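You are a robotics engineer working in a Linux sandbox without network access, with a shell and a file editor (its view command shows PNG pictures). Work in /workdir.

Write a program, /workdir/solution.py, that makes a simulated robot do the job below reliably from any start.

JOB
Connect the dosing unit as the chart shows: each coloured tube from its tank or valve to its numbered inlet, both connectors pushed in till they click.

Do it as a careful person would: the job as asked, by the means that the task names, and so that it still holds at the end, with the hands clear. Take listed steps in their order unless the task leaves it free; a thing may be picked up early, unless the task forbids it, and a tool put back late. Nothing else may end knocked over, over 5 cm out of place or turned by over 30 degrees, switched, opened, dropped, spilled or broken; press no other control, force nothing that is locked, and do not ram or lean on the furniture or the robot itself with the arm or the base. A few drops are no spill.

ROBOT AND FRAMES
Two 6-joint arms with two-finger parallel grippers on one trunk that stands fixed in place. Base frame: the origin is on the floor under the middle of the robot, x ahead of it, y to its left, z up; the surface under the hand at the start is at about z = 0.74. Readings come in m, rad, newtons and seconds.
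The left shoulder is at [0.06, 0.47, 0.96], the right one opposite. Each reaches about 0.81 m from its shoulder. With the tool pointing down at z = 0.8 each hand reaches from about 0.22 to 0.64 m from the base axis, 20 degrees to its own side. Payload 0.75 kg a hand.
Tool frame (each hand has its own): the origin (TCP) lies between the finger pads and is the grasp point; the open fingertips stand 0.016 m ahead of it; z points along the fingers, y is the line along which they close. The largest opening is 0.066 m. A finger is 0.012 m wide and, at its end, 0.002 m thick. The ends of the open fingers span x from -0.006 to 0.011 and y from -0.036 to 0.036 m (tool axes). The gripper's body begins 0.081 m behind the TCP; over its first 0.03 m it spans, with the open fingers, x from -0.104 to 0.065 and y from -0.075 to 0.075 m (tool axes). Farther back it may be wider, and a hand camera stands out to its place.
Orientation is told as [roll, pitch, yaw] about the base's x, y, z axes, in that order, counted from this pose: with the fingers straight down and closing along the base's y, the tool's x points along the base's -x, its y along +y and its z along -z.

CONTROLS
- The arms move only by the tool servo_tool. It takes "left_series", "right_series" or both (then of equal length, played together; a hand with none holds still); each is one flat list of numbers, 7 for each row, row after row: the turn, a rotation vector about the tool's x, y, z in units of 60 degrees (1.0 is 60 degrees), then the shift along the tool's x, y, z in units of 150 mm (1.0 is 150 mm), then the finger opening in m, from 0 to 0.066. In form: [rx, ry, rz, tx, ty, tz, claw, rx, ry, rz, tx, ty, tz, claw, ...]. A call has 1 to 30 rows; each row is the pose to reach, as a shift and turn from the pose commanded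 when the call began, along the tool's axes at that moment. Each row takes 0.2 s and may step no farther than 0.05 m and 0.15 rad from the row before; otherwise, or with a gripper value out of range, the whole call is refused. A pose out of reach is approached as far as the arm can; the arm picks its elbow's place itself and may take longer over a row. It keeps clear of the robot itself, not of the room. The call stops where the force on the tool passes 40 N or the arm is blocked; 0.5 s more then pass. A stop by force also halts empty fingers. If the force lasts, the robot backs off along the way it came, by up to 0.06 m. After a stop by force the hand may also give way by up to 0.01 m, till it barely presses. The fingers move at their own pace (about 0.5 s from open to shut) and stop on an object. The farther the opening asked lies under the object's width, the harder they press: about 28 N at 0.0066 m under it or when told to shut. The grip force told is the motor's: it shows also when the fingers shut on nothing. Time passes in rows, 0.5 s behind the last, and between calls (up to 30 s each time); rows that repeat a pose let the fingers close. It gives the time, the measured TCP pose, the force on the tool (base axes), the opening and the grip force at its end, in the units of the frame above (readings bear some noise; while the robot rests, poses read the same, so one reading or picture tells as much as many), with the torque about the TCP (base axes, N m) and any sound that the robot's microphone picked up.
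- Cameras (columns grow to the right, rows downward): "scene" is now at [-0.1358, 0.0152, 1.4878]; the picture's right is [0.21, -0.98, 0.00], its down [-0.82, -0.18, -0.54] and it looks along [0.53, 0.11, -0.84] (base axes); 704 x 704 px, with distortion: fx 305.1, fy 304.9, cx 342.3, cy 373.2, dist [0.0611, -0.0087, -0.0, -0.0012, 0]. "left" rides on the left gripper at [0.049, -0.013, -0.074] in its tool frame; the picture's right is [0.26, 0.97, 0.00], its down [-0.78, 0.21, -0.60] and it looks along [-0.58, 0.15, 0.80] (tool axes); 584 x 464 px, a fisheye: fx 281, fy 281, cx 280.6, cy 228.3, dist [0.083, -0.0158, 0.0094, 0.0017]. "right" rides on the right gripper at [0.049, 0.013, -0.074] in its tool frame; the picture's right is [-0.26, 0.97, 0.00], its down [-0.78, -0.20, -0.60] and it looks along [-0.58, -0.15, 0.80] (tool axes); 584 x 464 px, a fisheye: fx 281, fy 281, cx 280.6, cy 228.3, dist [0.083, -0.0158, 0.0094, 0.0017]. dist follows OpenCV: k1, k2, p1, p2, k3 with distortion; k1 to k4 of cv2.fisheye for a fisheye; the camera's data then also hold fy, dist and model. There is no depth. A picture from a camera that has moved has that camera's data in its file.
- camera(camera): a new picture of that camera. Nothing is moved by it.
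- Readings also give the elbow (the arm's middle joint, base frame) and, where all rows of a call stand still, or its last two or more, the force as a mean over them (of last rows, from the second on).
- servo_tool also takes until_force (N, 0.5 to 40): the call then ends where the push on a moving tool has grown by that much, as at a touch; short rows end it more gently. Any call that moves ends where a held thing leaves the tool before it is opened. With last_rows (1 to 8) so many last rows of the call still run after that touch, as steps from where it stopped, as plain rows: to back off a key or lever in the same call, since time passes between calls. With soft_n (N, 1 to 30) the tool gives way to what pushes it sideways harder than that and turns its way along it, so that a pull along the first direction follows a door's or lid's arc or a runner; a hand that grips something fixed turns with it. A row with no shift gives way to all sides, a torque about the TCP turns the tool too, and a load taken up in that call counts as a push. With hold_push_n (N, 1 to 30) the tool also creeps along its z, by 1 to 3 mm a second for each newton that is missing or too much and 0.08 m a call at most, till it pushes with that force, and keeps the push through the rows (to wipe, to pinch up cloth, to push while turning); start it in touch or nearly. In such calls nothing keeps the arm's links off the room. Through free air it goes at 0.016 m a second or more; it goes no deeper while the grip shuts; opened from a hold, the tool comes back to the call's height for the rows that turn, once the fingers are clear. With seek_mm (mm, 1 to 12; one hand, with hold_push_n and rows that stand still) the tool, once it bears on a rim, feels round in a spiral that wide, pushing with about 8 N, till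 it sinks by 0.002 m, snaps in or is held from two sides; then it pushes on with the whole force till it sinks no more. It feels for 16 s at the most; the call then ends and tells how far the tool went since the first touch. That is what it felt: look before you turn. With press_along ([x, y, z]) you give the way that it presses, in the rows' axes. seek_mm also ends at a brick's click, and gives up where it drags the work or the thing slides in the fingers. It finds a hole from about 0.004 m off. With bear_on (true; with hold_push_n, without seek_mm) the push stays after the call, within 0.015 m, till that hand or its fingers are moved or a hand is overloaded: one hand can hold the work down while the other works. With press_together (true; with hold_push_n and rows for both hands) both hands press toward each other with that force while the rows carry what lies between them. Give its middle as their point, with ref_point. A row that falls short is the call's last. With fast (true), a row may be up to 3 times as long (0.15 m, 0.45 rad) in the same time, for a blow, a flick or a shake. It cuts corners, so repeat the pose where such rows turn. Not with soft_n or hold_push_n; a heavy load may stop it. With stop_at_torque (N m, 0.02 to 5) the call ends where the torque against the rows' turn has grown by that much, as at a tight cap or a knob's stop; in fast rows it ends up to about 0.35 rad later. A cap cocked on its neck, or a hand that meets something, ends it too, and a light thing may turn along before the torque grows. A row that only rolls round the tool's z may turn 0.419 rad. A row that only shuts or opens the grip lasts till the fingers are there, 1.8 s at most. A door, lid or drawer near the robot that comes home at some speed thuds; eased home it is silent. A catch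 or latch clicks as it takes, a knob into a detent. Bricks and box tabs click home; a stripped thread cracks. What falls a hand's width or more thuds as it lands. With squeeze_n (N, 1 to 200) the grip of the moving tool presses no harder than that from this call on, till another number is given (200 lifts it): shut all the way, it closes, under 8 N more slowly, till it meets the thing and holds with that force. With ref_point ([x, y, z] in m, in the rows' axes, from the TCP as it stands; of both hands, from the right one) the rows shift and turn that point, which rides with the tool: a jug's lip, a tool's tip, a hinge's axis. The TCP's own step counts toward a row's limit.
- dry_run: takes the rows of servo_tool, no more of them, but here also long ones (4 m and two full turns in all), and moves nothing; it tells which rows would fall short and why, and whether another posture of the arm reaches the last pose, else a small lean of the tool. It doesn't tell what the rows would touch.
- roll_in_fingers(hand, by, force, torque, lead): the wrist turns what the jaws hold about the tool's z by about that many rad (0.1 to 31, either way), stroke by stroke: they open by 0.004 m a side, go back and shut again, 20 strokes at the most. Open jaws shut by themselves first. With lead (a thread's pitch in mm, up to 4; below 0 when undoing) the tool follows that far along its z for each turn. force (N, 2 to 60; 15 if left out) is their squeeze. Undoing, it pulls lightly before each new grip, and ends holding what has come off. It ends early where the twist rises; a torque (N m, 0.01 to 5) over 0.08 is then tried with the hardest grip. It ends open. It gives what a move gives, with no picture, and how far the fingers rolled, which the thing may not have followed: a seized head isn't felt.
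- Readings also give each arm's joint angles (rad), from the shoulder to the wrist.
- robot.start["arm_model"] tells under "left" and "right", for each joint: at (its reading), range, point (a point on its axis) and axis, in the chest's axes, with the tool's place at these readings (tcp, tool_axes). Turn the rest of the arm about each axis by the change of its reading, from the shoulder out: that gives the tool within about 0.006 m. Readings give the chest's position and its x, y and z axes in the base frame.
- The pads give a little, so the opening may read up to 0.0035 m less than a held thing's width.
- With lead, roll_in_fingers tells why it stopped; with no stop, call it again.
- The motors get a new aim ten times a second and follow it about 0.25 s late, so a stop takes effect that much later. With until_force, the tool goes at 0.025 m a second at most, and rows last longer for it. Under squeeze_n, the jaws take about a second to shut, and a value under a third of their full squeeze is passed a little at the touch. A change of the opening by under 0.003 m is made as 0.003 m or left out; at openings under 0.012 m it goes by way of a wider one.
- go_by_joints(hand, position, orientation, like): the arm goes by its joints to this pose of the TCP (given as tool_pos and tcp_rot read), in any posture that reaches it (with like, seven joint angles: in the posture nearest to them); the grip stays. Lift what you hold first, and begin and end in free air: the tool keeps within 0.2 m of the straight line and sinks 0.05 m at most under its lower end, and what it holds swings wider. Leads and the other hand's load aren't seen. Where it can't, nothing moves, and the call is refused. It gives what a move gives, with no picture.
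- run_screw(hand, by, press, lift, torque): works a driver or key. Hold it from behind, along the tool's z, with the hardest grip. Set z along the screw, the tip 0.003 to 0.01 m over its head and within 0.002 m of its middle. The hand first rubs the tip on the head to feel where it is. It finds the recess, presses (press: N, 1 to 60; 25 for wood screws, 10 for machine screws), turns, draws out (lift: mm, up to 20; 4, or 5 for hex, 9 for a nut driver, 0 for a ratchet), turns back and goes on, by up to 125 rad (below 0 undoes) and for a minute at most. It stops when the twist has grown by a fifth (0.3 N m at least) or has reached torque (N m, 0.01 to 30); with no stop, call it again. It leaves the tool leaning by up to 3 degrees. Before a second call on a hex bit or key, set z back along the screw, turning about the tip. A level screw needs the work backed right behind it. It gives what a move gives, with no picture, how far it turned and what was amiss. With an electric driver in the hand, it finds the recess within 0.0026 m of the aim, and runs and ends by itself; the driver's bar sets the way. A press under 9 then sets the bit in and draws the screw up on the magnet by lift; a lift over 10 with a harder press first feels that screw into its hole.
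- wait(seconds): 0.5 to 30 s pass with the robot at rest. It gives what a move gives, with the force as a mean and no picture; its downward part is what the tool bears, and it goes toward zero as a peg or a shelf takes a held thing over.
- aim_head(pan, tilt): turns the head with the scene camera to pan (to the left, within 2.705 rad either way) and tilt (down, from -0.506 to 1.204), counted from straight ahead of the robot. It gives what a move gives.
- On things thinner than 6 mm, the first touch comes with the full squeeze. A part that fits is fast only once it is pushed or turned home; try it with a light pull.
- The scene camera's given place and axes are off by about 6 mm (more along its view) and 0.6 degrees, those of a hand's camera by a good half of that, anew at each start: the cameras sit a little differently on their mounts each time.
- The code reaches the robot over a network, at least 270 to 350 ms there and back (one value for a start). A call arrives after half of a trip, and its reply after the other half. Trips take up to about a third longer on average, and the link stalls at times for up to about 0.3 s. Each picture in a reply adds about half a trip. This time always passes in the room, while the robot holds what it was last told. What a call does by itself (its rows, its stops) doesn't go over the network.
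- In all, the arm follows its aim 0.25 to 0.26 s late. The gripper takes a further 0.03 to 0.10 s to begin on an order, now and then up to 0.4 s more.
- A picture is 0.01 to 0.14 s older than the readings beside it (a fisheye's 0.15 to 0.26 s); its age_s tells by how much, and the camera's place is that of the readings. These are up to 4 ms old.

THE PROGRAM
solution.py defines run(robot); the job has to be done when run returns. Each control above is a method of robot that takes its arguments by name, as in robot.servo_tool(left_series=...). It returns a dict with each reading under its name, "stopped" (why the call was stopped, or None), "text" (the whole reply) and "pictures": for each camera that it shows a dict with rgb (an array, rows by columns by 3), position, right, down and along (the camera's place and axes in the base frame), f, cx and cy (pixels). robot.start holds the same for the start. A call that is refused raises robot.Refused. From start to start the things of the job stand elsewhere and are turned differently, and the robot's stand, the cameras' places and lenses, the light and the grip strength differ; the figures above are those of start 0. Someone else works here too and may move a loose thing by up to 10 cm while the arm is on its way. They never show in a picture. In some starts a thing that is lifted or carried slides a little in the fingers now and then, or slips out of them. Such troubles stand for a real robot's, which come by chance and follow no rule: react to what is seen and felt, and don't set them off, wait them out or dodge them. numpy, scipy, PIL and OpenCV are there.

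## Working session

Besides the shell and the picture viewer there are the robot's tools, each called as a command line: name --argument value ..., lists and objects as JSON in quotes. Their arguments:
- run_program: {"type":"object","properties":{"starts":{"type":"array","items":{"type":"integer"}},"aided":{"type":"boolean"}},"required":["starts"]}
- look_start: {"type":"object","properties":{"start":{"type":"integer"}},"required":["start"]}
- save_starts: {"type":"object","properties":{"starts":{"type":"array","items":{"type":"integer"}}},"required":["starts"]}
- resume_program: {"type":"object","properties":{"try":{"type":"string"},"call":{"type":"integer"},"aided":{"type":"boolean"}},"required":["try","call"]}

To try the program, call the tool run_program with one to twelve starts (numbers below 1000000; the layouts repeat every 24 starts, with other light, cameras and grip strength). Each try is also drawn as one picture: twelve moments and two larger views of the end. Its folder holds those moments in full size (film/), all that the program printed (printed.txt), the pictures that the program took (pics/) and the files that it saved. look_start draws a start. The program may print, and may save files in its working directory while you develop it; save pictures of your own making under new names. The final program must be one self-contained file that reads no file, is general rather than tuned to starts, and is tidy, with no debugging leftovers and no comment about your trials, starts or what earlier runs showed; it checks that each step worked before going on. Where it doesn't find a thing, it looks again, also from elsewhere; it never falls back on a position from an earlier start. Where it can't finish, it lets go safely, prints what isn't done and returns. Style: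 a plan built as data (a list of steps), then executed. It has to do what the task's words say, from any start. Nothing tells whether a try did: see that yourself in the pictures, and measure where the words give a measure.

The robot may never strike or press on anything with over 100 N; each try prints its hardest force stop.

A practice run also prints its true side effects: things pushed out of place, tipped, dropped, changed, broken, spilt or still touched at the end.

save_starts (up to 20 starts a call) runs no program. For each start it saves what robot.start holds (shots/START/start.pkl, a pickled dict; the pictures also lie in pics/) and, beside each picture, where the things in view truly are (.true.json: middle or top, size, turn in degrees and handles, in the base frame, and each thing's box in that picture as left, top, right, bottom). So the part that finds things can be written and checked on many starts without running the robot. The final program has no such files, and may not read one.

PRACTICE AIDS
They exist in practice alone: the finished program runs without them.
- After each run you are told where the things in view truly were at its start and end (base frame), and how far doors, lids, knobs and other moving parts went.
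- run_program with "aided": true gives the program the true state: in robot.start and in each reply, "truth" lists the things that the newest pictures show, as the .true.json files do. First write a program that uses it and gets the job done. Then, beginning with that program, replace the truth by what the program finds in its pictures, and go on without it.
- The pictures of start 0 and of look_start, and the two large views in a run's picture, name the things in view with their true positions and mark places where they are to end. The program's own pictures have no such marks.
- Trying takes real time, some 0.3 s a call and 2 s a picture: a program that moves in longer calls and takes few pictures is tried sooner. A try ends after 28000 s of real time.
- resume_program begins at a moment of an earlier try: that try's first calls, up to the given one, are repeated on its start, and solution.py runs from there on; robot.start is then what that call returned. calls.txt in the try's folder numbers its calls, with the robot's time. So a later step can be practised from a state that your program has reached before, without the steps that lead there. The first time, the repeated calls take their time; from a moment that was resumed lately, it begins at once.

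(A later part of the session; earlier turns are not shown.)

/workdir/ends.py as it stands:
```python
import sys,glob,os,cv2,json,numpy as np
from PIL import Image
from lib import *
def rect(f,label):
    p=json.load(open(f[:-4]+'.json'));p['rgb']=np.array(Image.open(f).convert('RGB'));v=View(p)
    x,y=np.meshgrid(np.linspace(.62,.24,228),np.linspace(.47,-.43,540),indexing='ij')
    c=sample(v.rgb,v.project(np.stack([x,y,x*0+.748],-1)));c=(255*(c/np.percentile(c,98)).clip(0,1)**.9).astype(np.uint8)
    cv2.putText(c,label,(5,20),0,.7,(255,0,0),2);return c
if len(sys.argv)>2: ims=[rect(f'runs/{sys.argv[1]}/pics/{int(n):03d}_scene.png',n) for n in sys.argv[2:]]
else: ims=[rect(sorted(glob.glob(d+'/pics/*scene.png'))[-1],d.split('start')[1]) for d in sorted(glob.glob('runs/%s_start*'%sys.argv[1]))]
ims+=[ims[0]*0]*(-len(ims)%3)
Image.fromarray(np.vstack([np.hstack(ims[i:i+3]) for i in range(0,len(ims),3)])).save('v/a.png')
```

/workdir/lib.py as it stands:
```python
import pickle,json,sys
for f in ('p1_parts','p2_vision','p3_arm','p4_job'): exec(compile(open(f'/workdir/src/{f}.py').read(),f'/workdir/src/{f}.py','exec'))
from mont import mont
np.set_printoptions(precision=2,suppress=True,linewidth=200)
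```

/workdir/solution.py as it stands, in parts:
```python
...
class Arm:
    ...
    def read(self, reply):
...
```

run_program --starts '[136,137,138,139,140,141,142,143,144,145,146,147]' --aided false

```text
start 136: the program ran to its end; ended at 832 s after 532 calls; force stops 2, the hardest at 40 N; side effects: none; picture: runs/029_start136/film.png
truly, at the start (base frame, m): green tube middle [0.32, -0.21, 0.743]; green connector middle [0.453, -0.196, 0.748], turned -100.0 degrees; green connector middle [0.441, -0.267, 0.748], turned -100.0 degrees; pink tube middle [0.307, 0.098, 0.745]; pink connector middle [0.407, 0.188, 0.748], turned -64.0 degrees; pink connector middle [0.435, 0.124, 0.748], turned -63.0 degrees; blue tube middle [0.294, 0.275, 0.743]; blue connector middle [0.411, 0.339, 0.748], turned -77.0 degrees; blue connector middle [0.427, 0.268, 0.748], turned -77.0 degrees; yellow tube middle [0.292, -0.044, 0.745]; yellow connector middle [0.414, -0.05, 0.748], turned -111.0 degrees; yellow connector middle [0.414, -0.115, 0.748], turned -108.0 degrees; purple tube middle [0.292, 0.047, 0.745]; purple connector middle [0.429, 0.053, 0.749], turned -102.0 degrees; purple connector middle [0.407, -0.006, 0.748], turned -99.0 degrees; cup peg middle [0.416, -0.431, 0.792], turned -90.0 degrees
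truly, at the end (base frame, m): green tube middle [0.408, -0.109, 0.77]; green connector middle [0.513, -0.037, 0.786], turned -90.0 degrees; green connector middle [0.513, -0.247, 0.786], turned -90.0 degrees; pink tube middle [0.402, 0.137, 0.76]; pink connector middle [0.513, 0.255, 0.786], turned -90.0 degrees; pink connector middle [0.513, 0.005, 0.786], turned -90.0 degrees; blue tube middle [0.4, 0.214, 0.763]; blue connector middle [0.513, 0.335, 0.786], turned -89.0 degrees; blue connector middle [0.513, 0.089, 0.786], turned -90.0 degrees; yellow tube middle [0.398, -0.07, 0.762]; yellow connector middle [0.513, 0.047, 0.786], turned -90.0 degrees; yellow connector middle [0.513, -0.16, 0.786], turned -90.0 degrees; purple tube middle [0.403, 0.057, 0.762]; purple connector middle [0.513, 0.168, 0.786], turned -90.0 degrees; purple connector middle [0.513, -0.079, 0.786], turned -90.0 degrees; cup peg middle [0.416, -0.431, 0.792], turned -90.0 degrees
Setback: the right arm stopped in row 10 (right hand): the force on the tool passed its limit at 40 N (the readings are from after the stop).
Setback: the left arm stopped in row 14 (left hand): the force on the tool passed its limit at 40 N (the readings are from after the stop).
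All tubes are connected as the chart shows.

start 137: the program ran to its end; ended at 684 s after 457 calls; force stops 0; side effects: none; picture: runs/029_start137/film.png
truly, at the start (base frame, m): green tube middle [0.313, -0.219, 0.743]; green connector middle [0.446, -0.222, 0.748], turned -107.0 degrees; green connector middle [0.425, -0.291, 0.748], turned -107.0 degrees; pink tube middle [0.304, 0.151, 0.743]; pink connector middle [0.424, 0.21, 0.748], turned -80.0 degrees; pink connector middle [0.437, 0.139, 0.748], turned -80.0 degrees; blue tube middle [0.301, 0.292, 0.743]; blue connector middle [0.427, 0.336, 0.748], turned -86.0 degrees; blue connector middle [0.431, 0.264, 0.748], turned -86.0 degrees; yellow tube middle [0.302, -0.049, 0.746]; yellow connector middle [0.433, -0.058, 0.749], turned -111.0 degrees; yellow connector middle [0.411, -0.128, 0.748], turned -109.0 degrees; purple tube middle [0.295, 0.019, 0.743]; purple connector middle [0.412, 0.081, 0.748], turned -78.0 degrees; purple connector middle [0.429, 0.011, 0.748], turned -79.0 degrees
truly, at the end (base frame, m): green tube middle [0.394, -0.142, 0.763]; green connector middle [0.513, -0.037, 0.786], turned -89.0 degrees; green connector middle [0.513, -0.247, 0.786], turned -90.0 degrees; pink tube middle [0.407, 0.15, 0.764]; pink connector middle [0.513, 0.255, 0.786], turned -90.0 degrees; pink connector middle [0.513, 0.006, 0.786], turned -91.0 degrees; blue tube middle [0.402, 0.199, 0.765]; blue connector middle [0.513, 0.335, 0.786], turned -89.0 degrees; blue connector middle [0.513, 0.089, 0.786], turned -90.0 degrees; yellow tube middle [0.4, -0.045, 0.762]; yellow connector middle [0.513, 0.047, 0.786], turned -90.0 degrees; yellow connector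 middle [0.513, -0.16, 0.786], turned -90.0 degrees; purple tube middle [0.402, 0.039, 0.762]; purple connector middle [0.513, 0.168, 0.786], turned -89.0 degrees; purple connector middle [0.513, -0.079, 0.786], turned -90.0 degrees; cup peg middle [0.416, -0.431, 0.792], turned -90.0 degrees
Setback: the yellow connector does not show in the fingers.
All tubes are connected as the chart shows.

start 138: the program ran to its end; ended at 582 s after 390 calls; force stops 0; side effects: none; picture: runs/029_start138/film.png
truly, at the start (base frame, m): green tube middle [0.344, -0.251, 0.743]; green connector middle [0.474, -0.225, 0.748], turned -95.0 degrees; green connector middle [0.468, -0.297, 0.748], turned -95.0 degrees; pink tube middle [0.266, 0.15, 0.743]; pink connector middle [0.396, 0.179, 0.748], turned -93.0 degrees; pink connector middle [0.392, 0.107, 0.748], turned -93.0 degrees; blue tube middle [0.337, 0.402, 0.743]; blue connector middle [0.466, 0.367, 0.748], turned -121.0 degrees; blue connector middle [0.429, 0.305, 0.748], turned -121.0 degrees; yellow tube middle [0.295, -0.121, 0.743]; yellow connector middle [0.418, -0.07, 0.748], turned -83.0 degrees; yellow connector middle [0.426, -0.142, 0.748], turned -83.0 degrees; purple tube middle [0.32, 0.034, 0.743]; purple connector middle [0.451, 0.056, 0.748], turned -96.0 degrees; purple connector middle [0.443, -0.015, 0.748], turned -96.0 degrees; cup peg middle [0.416, -0.431, 0.792], turned -90.0 degrees
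truly, at the end (base frame, m): green tube middle [0.394, -0.143, 0.764]; green connector middle [0.513, -0.037, 0.786], turned -89.0 degrees; green connector middle [0.513, -0.247, 0.786], turned -90.0 degrees; pink tube middle [0.4, 0.13, 0.764]; pink connector middle [0.513, 0.255, 0.786], turned -90.0 degrees; pink connector middle [0.513, 0.005, 0.786], turned -90.0 degrees; blue tube middle [0.399, 0.21, 0.766]; blue connector middle [0.513, 0.335, 0.786], turned -90.0 degrees; blue connector middle [0.513, 0.089, 0.786], turned -90.0 degrees; yellow tube middle [0.394, -0.057, 0.762]; yellow connector middle [0.513, 0.047, 0.786], turned -89.0 degrees; yellow connector middle [0.513, -0.16, 0.786], turned -90.0 degrees; purple tube middle [0.399, 0.045, 0.764]; purple connector middle [0.513, 0.168, 0.786], turned -89.0 degrees; purple connector middle [0.513, -0.078, 0.786], turned -91.0 degrees; cup peg middle [0.416, -0.431, 0.792], turned -90.0 degrees
All tubes are connected as the chart shows.

start 139: the program ran to its end; ended at 793 s after 524 calls; force stops 0; side effects: none; picture: runs/029_start139/film.png
truly, at the start (base frame, m): green tube middle [0.346, -0.256, 0.743]; green connector middle [0.47, -0.206, 0.748], turned -84.0 degrees; green connector middle [0.478, -0.278, 0.748], turned -84.0 degrees; pink tube middle [0.278, 0.116, 0.743]; pink connector middle [0.382, 0.199, 0.748], turned -67.0 degrees; pink connector middle [0.41, 0.132, 0.748], turned -67.0 degrees; blue tube middle [0.33, 0.325, 0.743]; blue connector middle [0.452, 0.378, 0.748], turned -82.0 degrees; blue connector middle [0.462, 0.307, 0.748], turned -82.0 degrees; yellow tube middle [0.299, -0.07, 0.746]; yellow connector middle [0.433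, -0.07, 0.748], turned -106.0 degrees; yellow connector middle [0.414, -0.133, 0.748], turned -103.0 degrees; purple tube middle [0.276, 0.003, 0.743]; purple connector middle [0.393, 0.068, 0.748], turned -76.0 degrees; purple connector middle [0.404, 0.009, 0.748], turned -71.0 degrees; cup peg middle [0.416, -0.431, 0.792], turned -90.0 degrees
truly, at the end (base frame, m): green tube middle [0.395, -0.138, 0.763]; green connector middle [0.513, -0.037, 0.786], turned -90.0 degrees; green connector middle [0.513, -0.247, 0.786], turned -91.0 degrees; pink tube middle [0.401, 0.13, 0.761]; pink connector middle [0.513, 0.255, 0.786], turned -90.0 degrees; pink connector middle [0.513, 0.005, 0.786], turned -90.0 degrees; blue tube middle [0.399, 0.211, 0.764]; blue connector middle [0.513, 0.335, 0.786], turned -89.0 degrees; blue connector middle [0.513, 0.089, 0.786], turned -90.0 degrees; yellow tube middle [0.395, -0.063, 0.768]; yellow connector middle [0.513, 0.047, 0.786], turned -90.0 degrees; yellow connector middle [0.513, -0.16, 0.786], turned -90.0 degrees; purple tube middle [0.4, 0.043, 0.762]; purple connector middle [0.513, 0.168, 0.786], turned -90.0 degrees; purple connector middle [0.513, -0.079, 0.786], turned -90.0 degrees; cup peg middle [0.416, -0.431, 0.792], turned -90.0 degrees
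Setback: the fingers do not hold the purple connector.
All tubes are connected as the chart shows.

start 140: the program ran to its end; ended at 606 s after 407 calls; force stops 0; side effects: none; picture: runs/029_start140/film.png
truly, at the start (base frame, m): green tube middle [0.307, -0.318, 0.743]; green connector middle [0.403, -0.226, 0.748], turned -62.0 degrees; green connector middle [0.437, -0.29, 0.748], turned -62.0 degrees; pink tube middle [0.266, 0.105, 0.745]; pink connector middle [0.363, 0.188, 0.748], turned -67.0 degrees; pink connector middle [0.404, 0.125, 0.749], turned -69.0 degrees; blue tube middle [0.276, 0.223, 0.743]; blue connector middle [0.375, 0.313, 0.748], turned -60.0 degrees; blue connector middle [0.406, 0.249, 0.748], turned -64.0 degrees; yellow tube middle [0.323, -0.142, 0.743]; yellow connector middle [0.43, -0.063, 0.748], turned -69.0 degrees; yellow connector middle [0.456, -0.13, 0.748], turned -69.0 degrees; purple tube middle [0.292, 0.038, 0.745]; purple connector middle [0.418, 0.07, 0.748], turned -92.0 degrees; purple connector middle [0.422, 0.002, 0.748], turned -90.0 degrees; cup peg middle [0.416, -0.431, 0.792], turned -90.0 degrees
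truly, at the end (base frame, m): green tube middle [0.394, -0.142, 0.764]; green connector middle [0.513, -0.037, 0.786], turned -90.0 degrees; green connector middle [0.513, -0.247, 0.786], turned -90.0 degrees; pink tube middle [0.401, 0.126, 0.764]; pink connector middle [0.513, 0.255, 0.786], turned -90.0 degrees; pink connector middle [0.513, 0.005, 0.786], turned -90.0 degrees; blue tube middle [0.399, 0.212, 0.765]; blue connector middle [0.513, 0.334, 0.786], turned -89.0 degrees; blue connector middle [0.513, 0.089, 0.786], turned -91.0 degrees; yellow tube middle [0.394, -0.056, 0.762]; yellow connector middle [0.513, 0.047, 0.786], turned -90.0 degrees; yellow connector middle [0.513, -0.16, 0.786], turned -90.0 degrees; purple tube middle [0.4, 0.046, 0.763]; purple connector middle [0.513, 0.168, 0.786], turned -90.0 degrees; purple connector middle [0.513, -0.079, 0.786], turned -90.0 degrees; cup peg middle [0.416, -0.431, 0.792], turned -90.0 degrees
All tubes are connected as the chart shows.

start 141: the program ran to its end; ended at 648 s after 424 calls; force stops 0; side effects: none; picture: runs/029_start141/film.png
truly, at the start (base frame, m): green tube middle [0.311, -0.248, 0.743]; green connector middle [0.44, -0.282, 0.748], turned -120.0 degrees; green connector middle [0.403, -0.344, 0.748], turned -121.0 degrees; pink tube middle [0.27, 0.035, 0.743]; pink connector middle [0.394, 0.086, 0.748], turned -83.0 degrees; pink connector middle [0.402, 0.014, 0.748], turned -83.0 degrees; blue tube middle [0.322, 0.212, 0.743]; blue connector middle [0.455, 0.224, 0.748], turned -101.0 degrees; blue connector middle [0.441, 0.153, 0.748], turned -101.0 degrees; yellow tube middle [0.268, -0.166, 0.745]; yellow connector middle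 [0.402, -0.144, 0.748], turned -94.0 degrees; yellow connector middle [0.389, -0.217, 0.748], turned -97.0 degrees; purple tube middle [0.33, -0.071, 0.743]; purple connector middle [0.457, -0.036, 0.748], turned -89.0 degrees; purple connector middle [0.459, -0.108, 0.748], turned -90.0 degrees; return spring middle [0.386, 0.41, 0.751], turned -90.0 degrees
truly, at the end (base frame, m): green tube middle [0.395, -0.243, 0.763]; green connector middle [0.513, -0.137, 0.786], turned -90.0 degrees; green connector middle [0.513, -0.347, 0.786], turned -90.0 degrees; pink tube middle [0.401, 0.026, 0.764]; pink connector middle [0.513, 0.155, 0.786], turned -90.0 degrees; pink connector middle [0.513, -0.095, 0.786], turned -90.0 degrees; blue tube middle [0.399, 0.113, 0.764]; blue connector middle [0.513, 0.235, 0.786], turned -90.0 degrees; blue connector middle [0.513, -0.01, 0.786], turned -91.0 degrees; yellow tube middle [0.394, -0.158, 0.762]; yellow connector middle [0.513, -0.053, 0.786], turned -89.0 degrees; yellow connector middle [0.513, -0.26, 0.786], turned -90.0 degrees; purple tube middle [0.399, -0.056, 0.765]; purple connector middle [0.513, 0.068, 0.786], turned -89.0 degrees; purple connector middle [0.513, -0.179, 0.786], turned -90.0 degrees; push cap middle [0.306, 0.43, 0.758], turned -90.0 degrees
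All tubes are connected as the chart shows.

start 142: the program ran to its end; ended at 590 s after 390 calls; force stops 0; side effects: none; picture: runs/029_start142/film.png
truly, at the start (base frame, m): green tube middle [0.327, -0.315, 0.743]; green connector middle [0.455, -0.281, 0.748], turned -91.0 degrees; green connector middle [0.454, -0.353, 0.748], turned -91.0 degrees; pink tube middle [0.285, 0.127, 0.743]; pink connector middle [0.418, 0.134, 0.748], turned -103.0 degrees; pink connector middle [0.402, 0.063, 0.748], turned -103.0 degrees; blue tube middle [0.294, 0.259, 0.743]; blue connector middle [0.422, 0.296, 0.748], turned -90.0 degrees; blue connector middle [0.422, 0.224, 0.748], turned -90.0 degrees; yellow tube middle [0.281, -0.176, 0.743]; yellow connector middle [0.397, -0.11, 0.748], turned -76.0 degrees; yellow connector middle [0.414, -0.18, 0.748], turned -76.0 degrees; purple tube middle [0.289, -0.006, 0.743]; purple connector middle [0.421, 0.005, 0.748], turned -101.0 degrees; purple connector middle [0.408, -0.066, 0.748], turned -101.0 degrees; cup peg middle [0.416, -0.481, 0.792], turned -90.0 degrees
truly, at the end (base frame, m): green tube middle [0.394, -0.193, 0.764]; green connector middle [0.513, -0.087, 0.786], turned -89.0 degrees; green connector middle [0.513, -0.297, 0.786], turned -90.0 degrees; pink tube middle [0.401, 0.079, 0.763]; pink connector middle [0.513, 0.205, 0.786], turned -90.0 degrees; pink connector middle [0.513, -0.045, 0.786], turned -90.0 degrees; blue tube middle [0.4, 0.163, 0.763]; blue connector middle [0.513, 0.285, 0.786], turned -90.0 degrees; blue connector middle [0.513, 0.039, 0.786], turned -91.0 degrees; yellow tube middle [0.393, -0.107, 0.764]; yellow connector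 middle [0.513, -0.003, 0.786], turned -89.0 degrees; yellow connector middle [0.512, -0.21, 0.786], turned -90.0 degrees; purple tube middle [0.4, -0.003, 0.763]; purple connector middle [0.513, 0.118, 0.786], turned -90.0 degrees; purple connector middle [0.513, -0.129, 0.786], turned -90.0 degrees; push cap middle [0.306, 0.48, 0.758], turned -90.0 degrees
All tubes are connected as the chart shows.

start 143: the program ran to its end; ended at 668 s after 453 calls; force stops 0; side effects: none; picture: runs/029_start143/film.png
truly, at the start (base frame, m): green tube middle [0.333, -0.306, 0.743]; green connector middle [0.439, -0.225, 0.748], turned -68.0 degrees; green connector middle [0.466, -0.292, 0.748], turned -68.0 degrees; pink tube middle [0.288, 0.106, 0.744]; pink connector middle [0.39, 0.192, 0.748], turned -65.0 degrees; pink connector middle [0.421, 0.126, 0.749], turned -66.0 degrees; blue tube middle [0.336, 0.228, 0.743]; blue connector middle [0.425, 0.321, 0.748], turned -54.0 degrees; blue connector middle [0.468, 0.263, 0.748], turned -54.0 degrees; yellow tube middle [0.309, -0.125, 0.743]; yellow connector middle [0.422, -0.054, 0.748], turned -73.0 degrees; yellow connector middle [0.443, -0.123, 0.748], turned -73.0 degrees; purple tube middle [0.286, 0.075, 0.745]; purple connector middle [0.438, 0.064, 0.748], turned -102.0 degrees; purple connector middle [0.366, -0.019, 0.748], turned -116.0 degrees; return spring middle [0.386, 0.51, 0.751], turned -90.0 degrees
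truly, at the end (base frame, m): green tube middle [0.394, -0.141, 0.764]; green connector middle [0.513, -0.037, 0.786], turned -90.0 degrees; green connector middle [0.513, -0.247, 0.786], turned -90.0 degrees; pink tube middle [0.401, 0.129, 0.762]; pink connector middle [0.513, 0.255, 0.786], turned -90.0 degrees; pink connector middle [0.513, 0.005, 0.786], turned -91.0 degrees; blue tube middle [0.4, 0.217, 0.763]; blue connector middle [0.513, 0.335, 0.786], turned -90.0 degrees; blue connector middle [0.513, 0.089, 0.786], turned -91.0 degrees; yellow tube middle [0.394, -0.057, 0.763]; yellow connector middle [0.513, 0.047, 0.786], turned -89.0 degrees; yellow connector middle [0.513, -0.16, 0.786], turned -90.0 degrees; purple tube middle [0.399, 0.045, 0.765]; purple connector middle [0.513, 0.168, 0.786], turned -90.0 degrees; purple connector middle [0.513, -0.079, 0.786], turned -90.0 degrees; cup peg middle [0.416, -0.431, 0.792], turned -90.0 degrees
All tubes are connected as the chart shows.

start 144: the program ran to its end; ended at 655 s after 429 calls; force stops 1, the hardest at 40 N; side effects: none; picture: runs/029_start144/film.png
truly, at the start (base frame, m): green tube middle [0.308, -0.241, 0.743]; green connector middle [0.439, -0.217, 0.748], turned -95.0 degrees; green connector middle [0.432, -0.289, 0.748], turned -95.0 degrees; pink tube middle [0.335, 0.169, 0.743]; pink connector middle [0.466, 0.192, 0.748], turned -96.0 degrees; pink connector middle [0.459, 0.121, 0.748], turned -96.0 degrees; blue tube middle [0.322, 0.347, 0.743]; blue connector middle [0.455, 0.346, 0.748], turned -106.0 degrees; blue connector middle [0.435, 0.277, 0.748], turned -106.0 degrees; yellow tube middle [0.337, -0.13, 0.743]; yellow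 connector middle [0.465, -0.096, 0.748], turned -91.0 degrees; yellow connector middle [0.464, -0.168, 0.748], turned -91.0 degrees; purple tube middle [0.322, 0.029, 0.743]; purple connector middle [0.45, 0.067, 0.748], turned -89.0 degrees; purple connector middle [0.451, -0.005, 0.748], turned -89.0 degrees; cup peg middle [0.416, -0.431, 0.792], turned -90.0 degrees
truly, at the end (base frame, m): green tube middle [0.395, -0.141, 0.762]; green connector middle [0.513, -0.037, 0.786], turned -90.0 degrees; green connector middle [0.513, -0.247, 0.786], turned -91.0 degrees; pink tube middle [0.408, 0.153, 0.762]; pink connector middle [0.512, 0.255, 0.786], turned -90.0 degrees; pink connector middle [0.513, 0.005, 0.786], turned -91.0 degrees; blue tube middle [0.406, 0.193, 0.762]; blue connector middle [0.513, 0.335, 0.786], turned -90.0 degrees; blue connector middle [0.513, 0.089, 0.786], turned -90.0 degrees; yellow tube middle [0.394, -0.06, 0.763]; yellow connector middle [0.513, 0.047, 0.786], turned -90.0 degrees; yellow connector middle [0.513, -0.16, 0.786], turned -90.0 degrees; purple tube middle [0.4, 0.044, 0.764]; purple connector middle [0.513, 0.168, 0.786], turned -90.0 degrees; purple connector middle [0.513, -0.079, 0.786], turned -90.0 degrees; cup peg middle [0.416, -0.431, 0.792], turned -90.0 degrees
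Setback: the right arm stopped in row 11 (right hand): the force on the tool passed its limit at 40 N (the readings are from after the stop).
All tubes are connected as the chart shows.

start 145: the program ran to its end; ended at 672 s after 448 calls; force stops 0; side effects: none; picture: runs/029_start145/film.png
truly, at the start (base frame, m): green tube middle [0.336, -0.211, 0.745]; green connector middle [0.467, -0.215, 0.748], turned -104.0 degrees; green connector middle [0.453, -0.272, 0.748], turned -104.0 degrees; pink tube middle [0.307, 0.223, 0.743]; pink connector middle [0.44, 0.212, 0.748], turned -110.0 degrees; pink connector middle [0.415, 0.145, 0.748], turned -110.0 degrees; blue tube middle [0.263, 0.354, 0.743]; blue connector middle [0.394, 0.328, 0.748], turned -117.0 degrees; blue connector middle [0.361, 0.264, 0.748], turned -117.0 degrees; yellow tube middle [0.334, -0.125, 0.745]; yellow connector middle [0.454, -0.063, 0.748], turned -76.0 degrees; yellow connector middle [0.465, -0.135, 0.748], turned -80.0 degrees; purple tube middle [0.283, 0.057, 0.743]; purple connector middle [0.416, 0.068, 0.748], turned -101.0 degrees; purple connector middle [0.402, -0.003, 0.748], turned -101.0 degrees; cup peg middle [0.416, -0.431, 0.792], turned -90.0 degrees
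truly, at the end (base frame, m): green tube middle [0.396, -0.124, 0.78]; green connector middle [0.513, -0.037, 0.786], turned -91.0 degrees; green connector middle [0.513, -0.247, 0.786], turned -91.0 degrees; pink tube middle [0.402, 0.131, 0.76]; pink connector middle [0.513, 0.255, 0.786], turned -90.0 degrees; pink connector middle [0.513, 0.005, 0.786], turned -91.0 degrees; blue tube middle [0.4, 0.212, 0.762]; blue connector middle [0.513, 0.335, 0.786], turned -89.0 degrees; blue connector middle [0.513, 0.089, 0.786], turned -90.0 degrees; yellow tube middle [0.397, -0.078, 0.787]; yellow connector middle [0.512, 0.046, 0.786], turned -89.0 degrees; yellow connector middle [0.513, -0.16, 0.786], turned -90.0 degrees; purple tube middle [0.4, 0.048, 0.763]; purple connector middle [0.513, 0.168, 0.786], turned -90.0 degrees; purple connector middle [0.513, -0.079, 0.786], turned -90.0 degrees; cup peg middle [0.416, -0.431, 0.792], turned -90.0 degrees
Setback: the fingers do not hold the purple connector.
All tubes are connected as the chart shows.

start 146: the program ran to its end; ended at 578 s after 388 calls; force stops 0; side effects: none; picture: runs/029_start146/film.png
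truly, at the start (base frame, m): green tube middle [0.328, -0.411, 0.743]; green connector middle [0.445, -0.348, 0.748], turned -77.0 degrees; green connector middle [0.461, -0.418, 0.748], turned -77.0 degrees; pink tube middle [0.329, 0.061, 0.746]; pink connector middle [0.459, 0.075, 0.748], turned -100.0 degrees; pink connector middle [0.453, 0.007, 0.748], turned -100.0 degrees; blue tube middle [0.317, 0.172, 0.745]; blue connector middle [0.421, 0.267, 0.748], turned -62.0 degrees; blue connector middle [0.438, 0.197, 0.748], turned -57.0 degrees; yellow tube middle [0.327, -0.227, 0.743]; yellow connector middle [0.457, -0.197, 0.748], turned -93.0 degrees; yellow connector middle [0.454, -0.269, 0.748], turned -93.0 degrees; purple tube middle [0.295, -0.06, 0.743]; purple connector middle [0.428, -0.052, 0.748], turned -102.0 degrees; purple connector middle [0.413, -0.122, 0.748], turned -102.0 degrees; cup peg middle [0.416, -0.531, 0.792], turned -90.0 degrees
truly, at the end (base frame, m): green tube middle [0.395, -0.241, 0.764]; green connector middle [0.513, -0.137, 0.786], turned -90.0 degrees; green connector middle [0.513, -0.347, 0.786], turned -90.0 degrees; pink tube middle [0.4, 0.029, 0.764]; pink connector middle [0.513, 0.155, 0.786], turned -90.0 degrees; pink connector middle [0.513, -0.095, 0.786], turned -90.0 degrees; blue tube middle [0.4, 0.112, 0.762]; blue connector middle [0.513, 0.235, 0.786], turned -89.0 degrees; blue connector middle [0.513, -0.01, 0.786], turned -91.0 degrees; yellow tube middle [0.394, -0.155, 0.763]; yellow connector middle [0.513, -0.053, 0.786], turned -90.0 degrees; yellow connector middle [0.513, -0.26, 0.786], turned -90.0 degrees; purple tube middle [0.4, -0.055, 0.763]; purple connector middle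 [0.513, 0.068, 0.786], turned -90.0 degrees; purple connector middle [0.513, -0.179, 0.786], turned -90.0 degrees; push cap middle [0.306, 0.43, 0.758], turned -90.0 degrees
All tubes are connected as the chart shows.

start 147: the program ran to its end; ended at 671 s after 468 calls; force stops 0; side effects: none; picture: runs/029_start147/film.png
truly, at the start (base frame, m): green tube middle [0.332, -0.306, 0.743]; green connector middle [0.415, -0.203, 0.748], turned -55.0 degrees; green connector middle [0.457, -0.262, 0.748], turned -55.0 degrees; pink tube middle [0.349, 0.233, 0.743]; pink connector middle [0.479, 0.197, 0.748], turned -118.0 degrees; pink connector middle [0.439, 0.138, 0.748], turned -122.0 degrees; blue tube middle [0.297, 0.389, 0.743]; blue connector middle [0.429, 0.361, 0.748], turned -113.0 degrees; blue connector middle [0.405, 0.334, 0.748], turned -99.0 degrees; yellow tube middle [0.341, -0.027, 0.745]; yellow connector middle [0.472, -0.055, 0.748], turned -118.0 degrees; yellow connector middle [0.438, -0.117, 0.748], turned -116.0 degrees; purple tube middle [0.332, 0.025, 0.744]; purple connector middle [0.45, 0.071, 0.748], turned -85.0 degrees; purple connector middle [0.468, 0.005, 0.749], turned -85.0 degrees; cup peg middle [0.416, -0.431, 0.792], turned -90.0 degrees
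truly, at the end (base frame, m): green tube middle [0.394, -0.148, 0.763]; green connector middle [0.513, -0.037, 0.786], turned -89.0 degrees; green connector middle [0.513, -0.247, 0.786], turned -90.0 degrees; pink tube middle [0.407, 0.108, 0.766]; pink connector middle [0.513, 0.255, 0.786], turned -90.0 degrees; pink connector middle [0.513, 0.005, 0.786], turned -90.0 degrees; blue tube middle [0.399, 0.21, 0.766]; blue connector middle [0.513, 0.335, 0.786], turned -90.0 degrees; blue connector middle [0.513, 0.089, 0.786], turned -90.0 degrees; yellow tube middle [0.394, -0.058, 0.762]; yellow connector middle [0.513, 0.047, 0.786], turned -90.0 degrees; yellow connector middle [0.513, -0.16, 0.786], turned -91.0 degrees; purple tube middle [0.405, 0.06, 0.765]; purple connector middle [0.513, 0.168, 0.786], turned -90.0 degrees; purple connector middle [0.513, -0.079, 0.786], turned -91.0 degrees; cup peg middle [0.416, -0.431, 0.792], turned -90.0 degrees
All tubes are connected as the chart shows.
```

```bash
cd /workdir; python ends.py 029; python - <<'E'
from PIL import Image;import numpy as np
Image.fromarray(np.vstack([np.array(Image.open(f)) for f in('v/b.png','v/a.png')])).save('v/c.png')
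E
cmp solution.py final_027.py && cmp solution.py runs/029_start147/solution.py && echo "solution.py = tested file"; grep -n "open(\|pickle\|truth\|dbg\|DBG\|import os\|time\." solution.py; cat runs/02[789]_start*/printed.txt | sed 's/the \(left\|right\) arm stopped in row.*hand): //; s/\(blue\|pink\|green\|yellow\|purple\)/X/; s/into .*//; s/ at [0-9]* N.*//' | sort | uniq -c; for p in "left the tool" "does not show in the fingers" "do not hold" "does not click" "not where" "passed its limit"; do echo "$p: $(grep -l "$p" runs/02[789]_start*/printed.txt | sed 's/.*start//; s#/.*##' | tr '\n' ' ')"; done; grep -l "left the tool\|does not show in the fingers\|do not hold" runs/02[789]_start*/printed.txt | wc -l
```

```text
solution.py = tested file
     36 All tubes are connected as the chart shows.
      5 Setback: the X connector does not click 
      6 Setback: the X connector does not show in the fingers.
      2 Setback: the X connector is not where it was seen.
      2 Setback: the fingers do not hold the X connector.
      6 Setback: the force on the tool passed its limit
      5 Setback: the held thing left the tool.
left the tool: 118 126 128 129 132 
does not show in the fingers: 119 124 129 137 
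do not hold: 139 145 
does not click: 112 113 118 135 
not where: 112 129 
passed its limit: 112 136 144 
10
```

View /workdir/v/c.png

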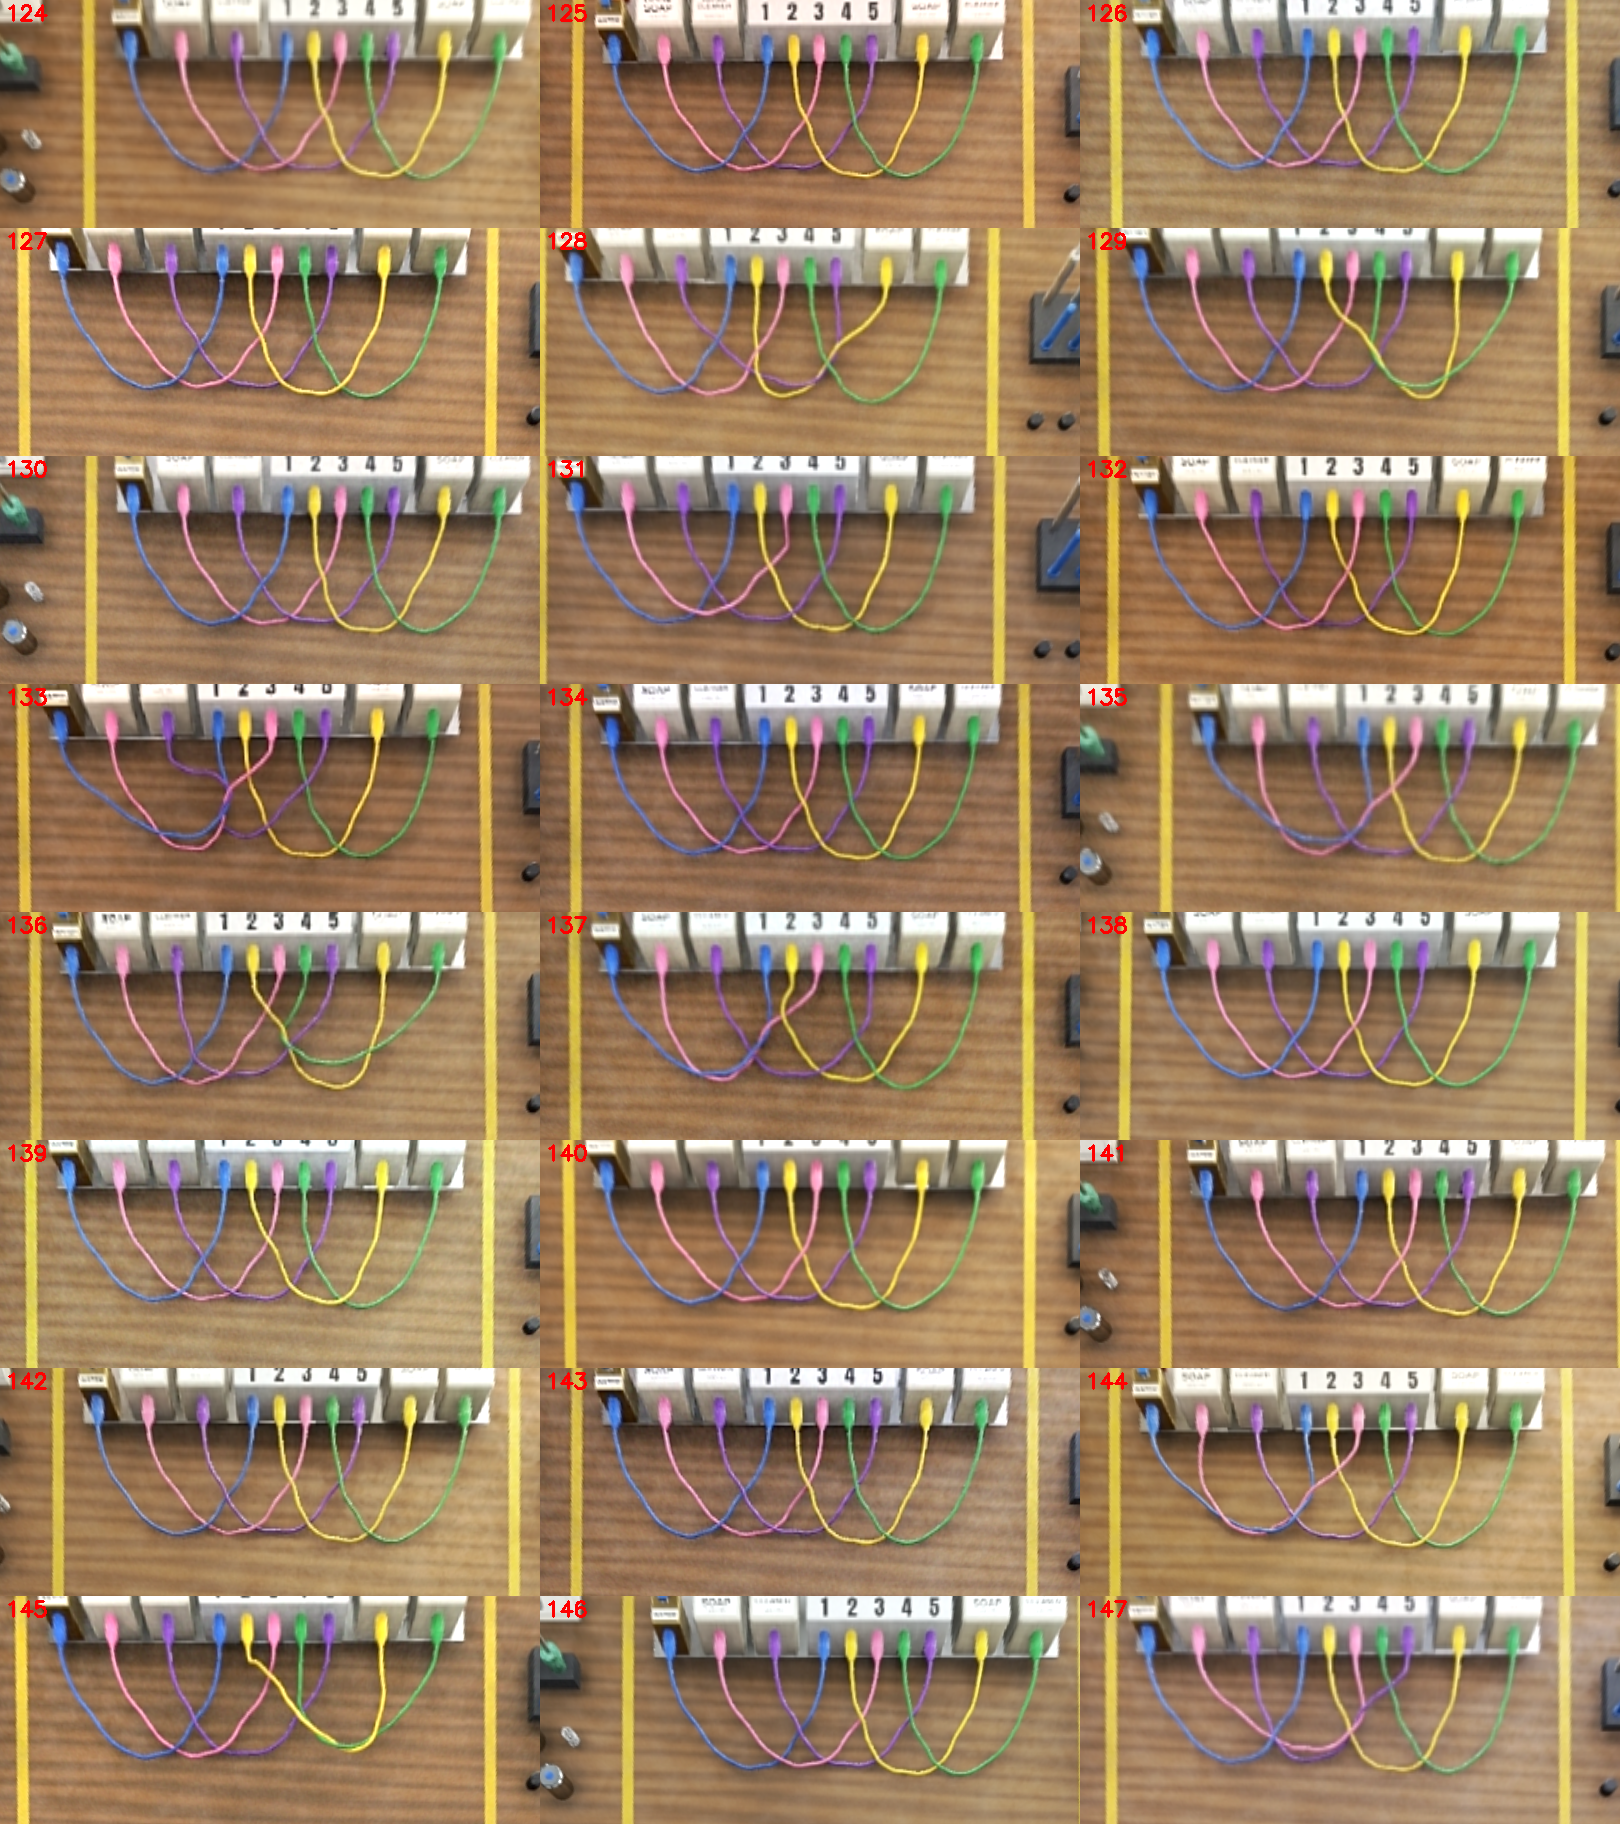

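```bash
cd /workdir && cmp solution.py final_027.py && echo identical && python -c "import ast;ast.parse(open('solution.py').read());print('parses')" && wc -l solution.py && grep -nE "open\(|np\.load|pickle|imread|imwrite|truth|\.save" solution.py | head
```

```text
identical
parses
1552 solution.py
```

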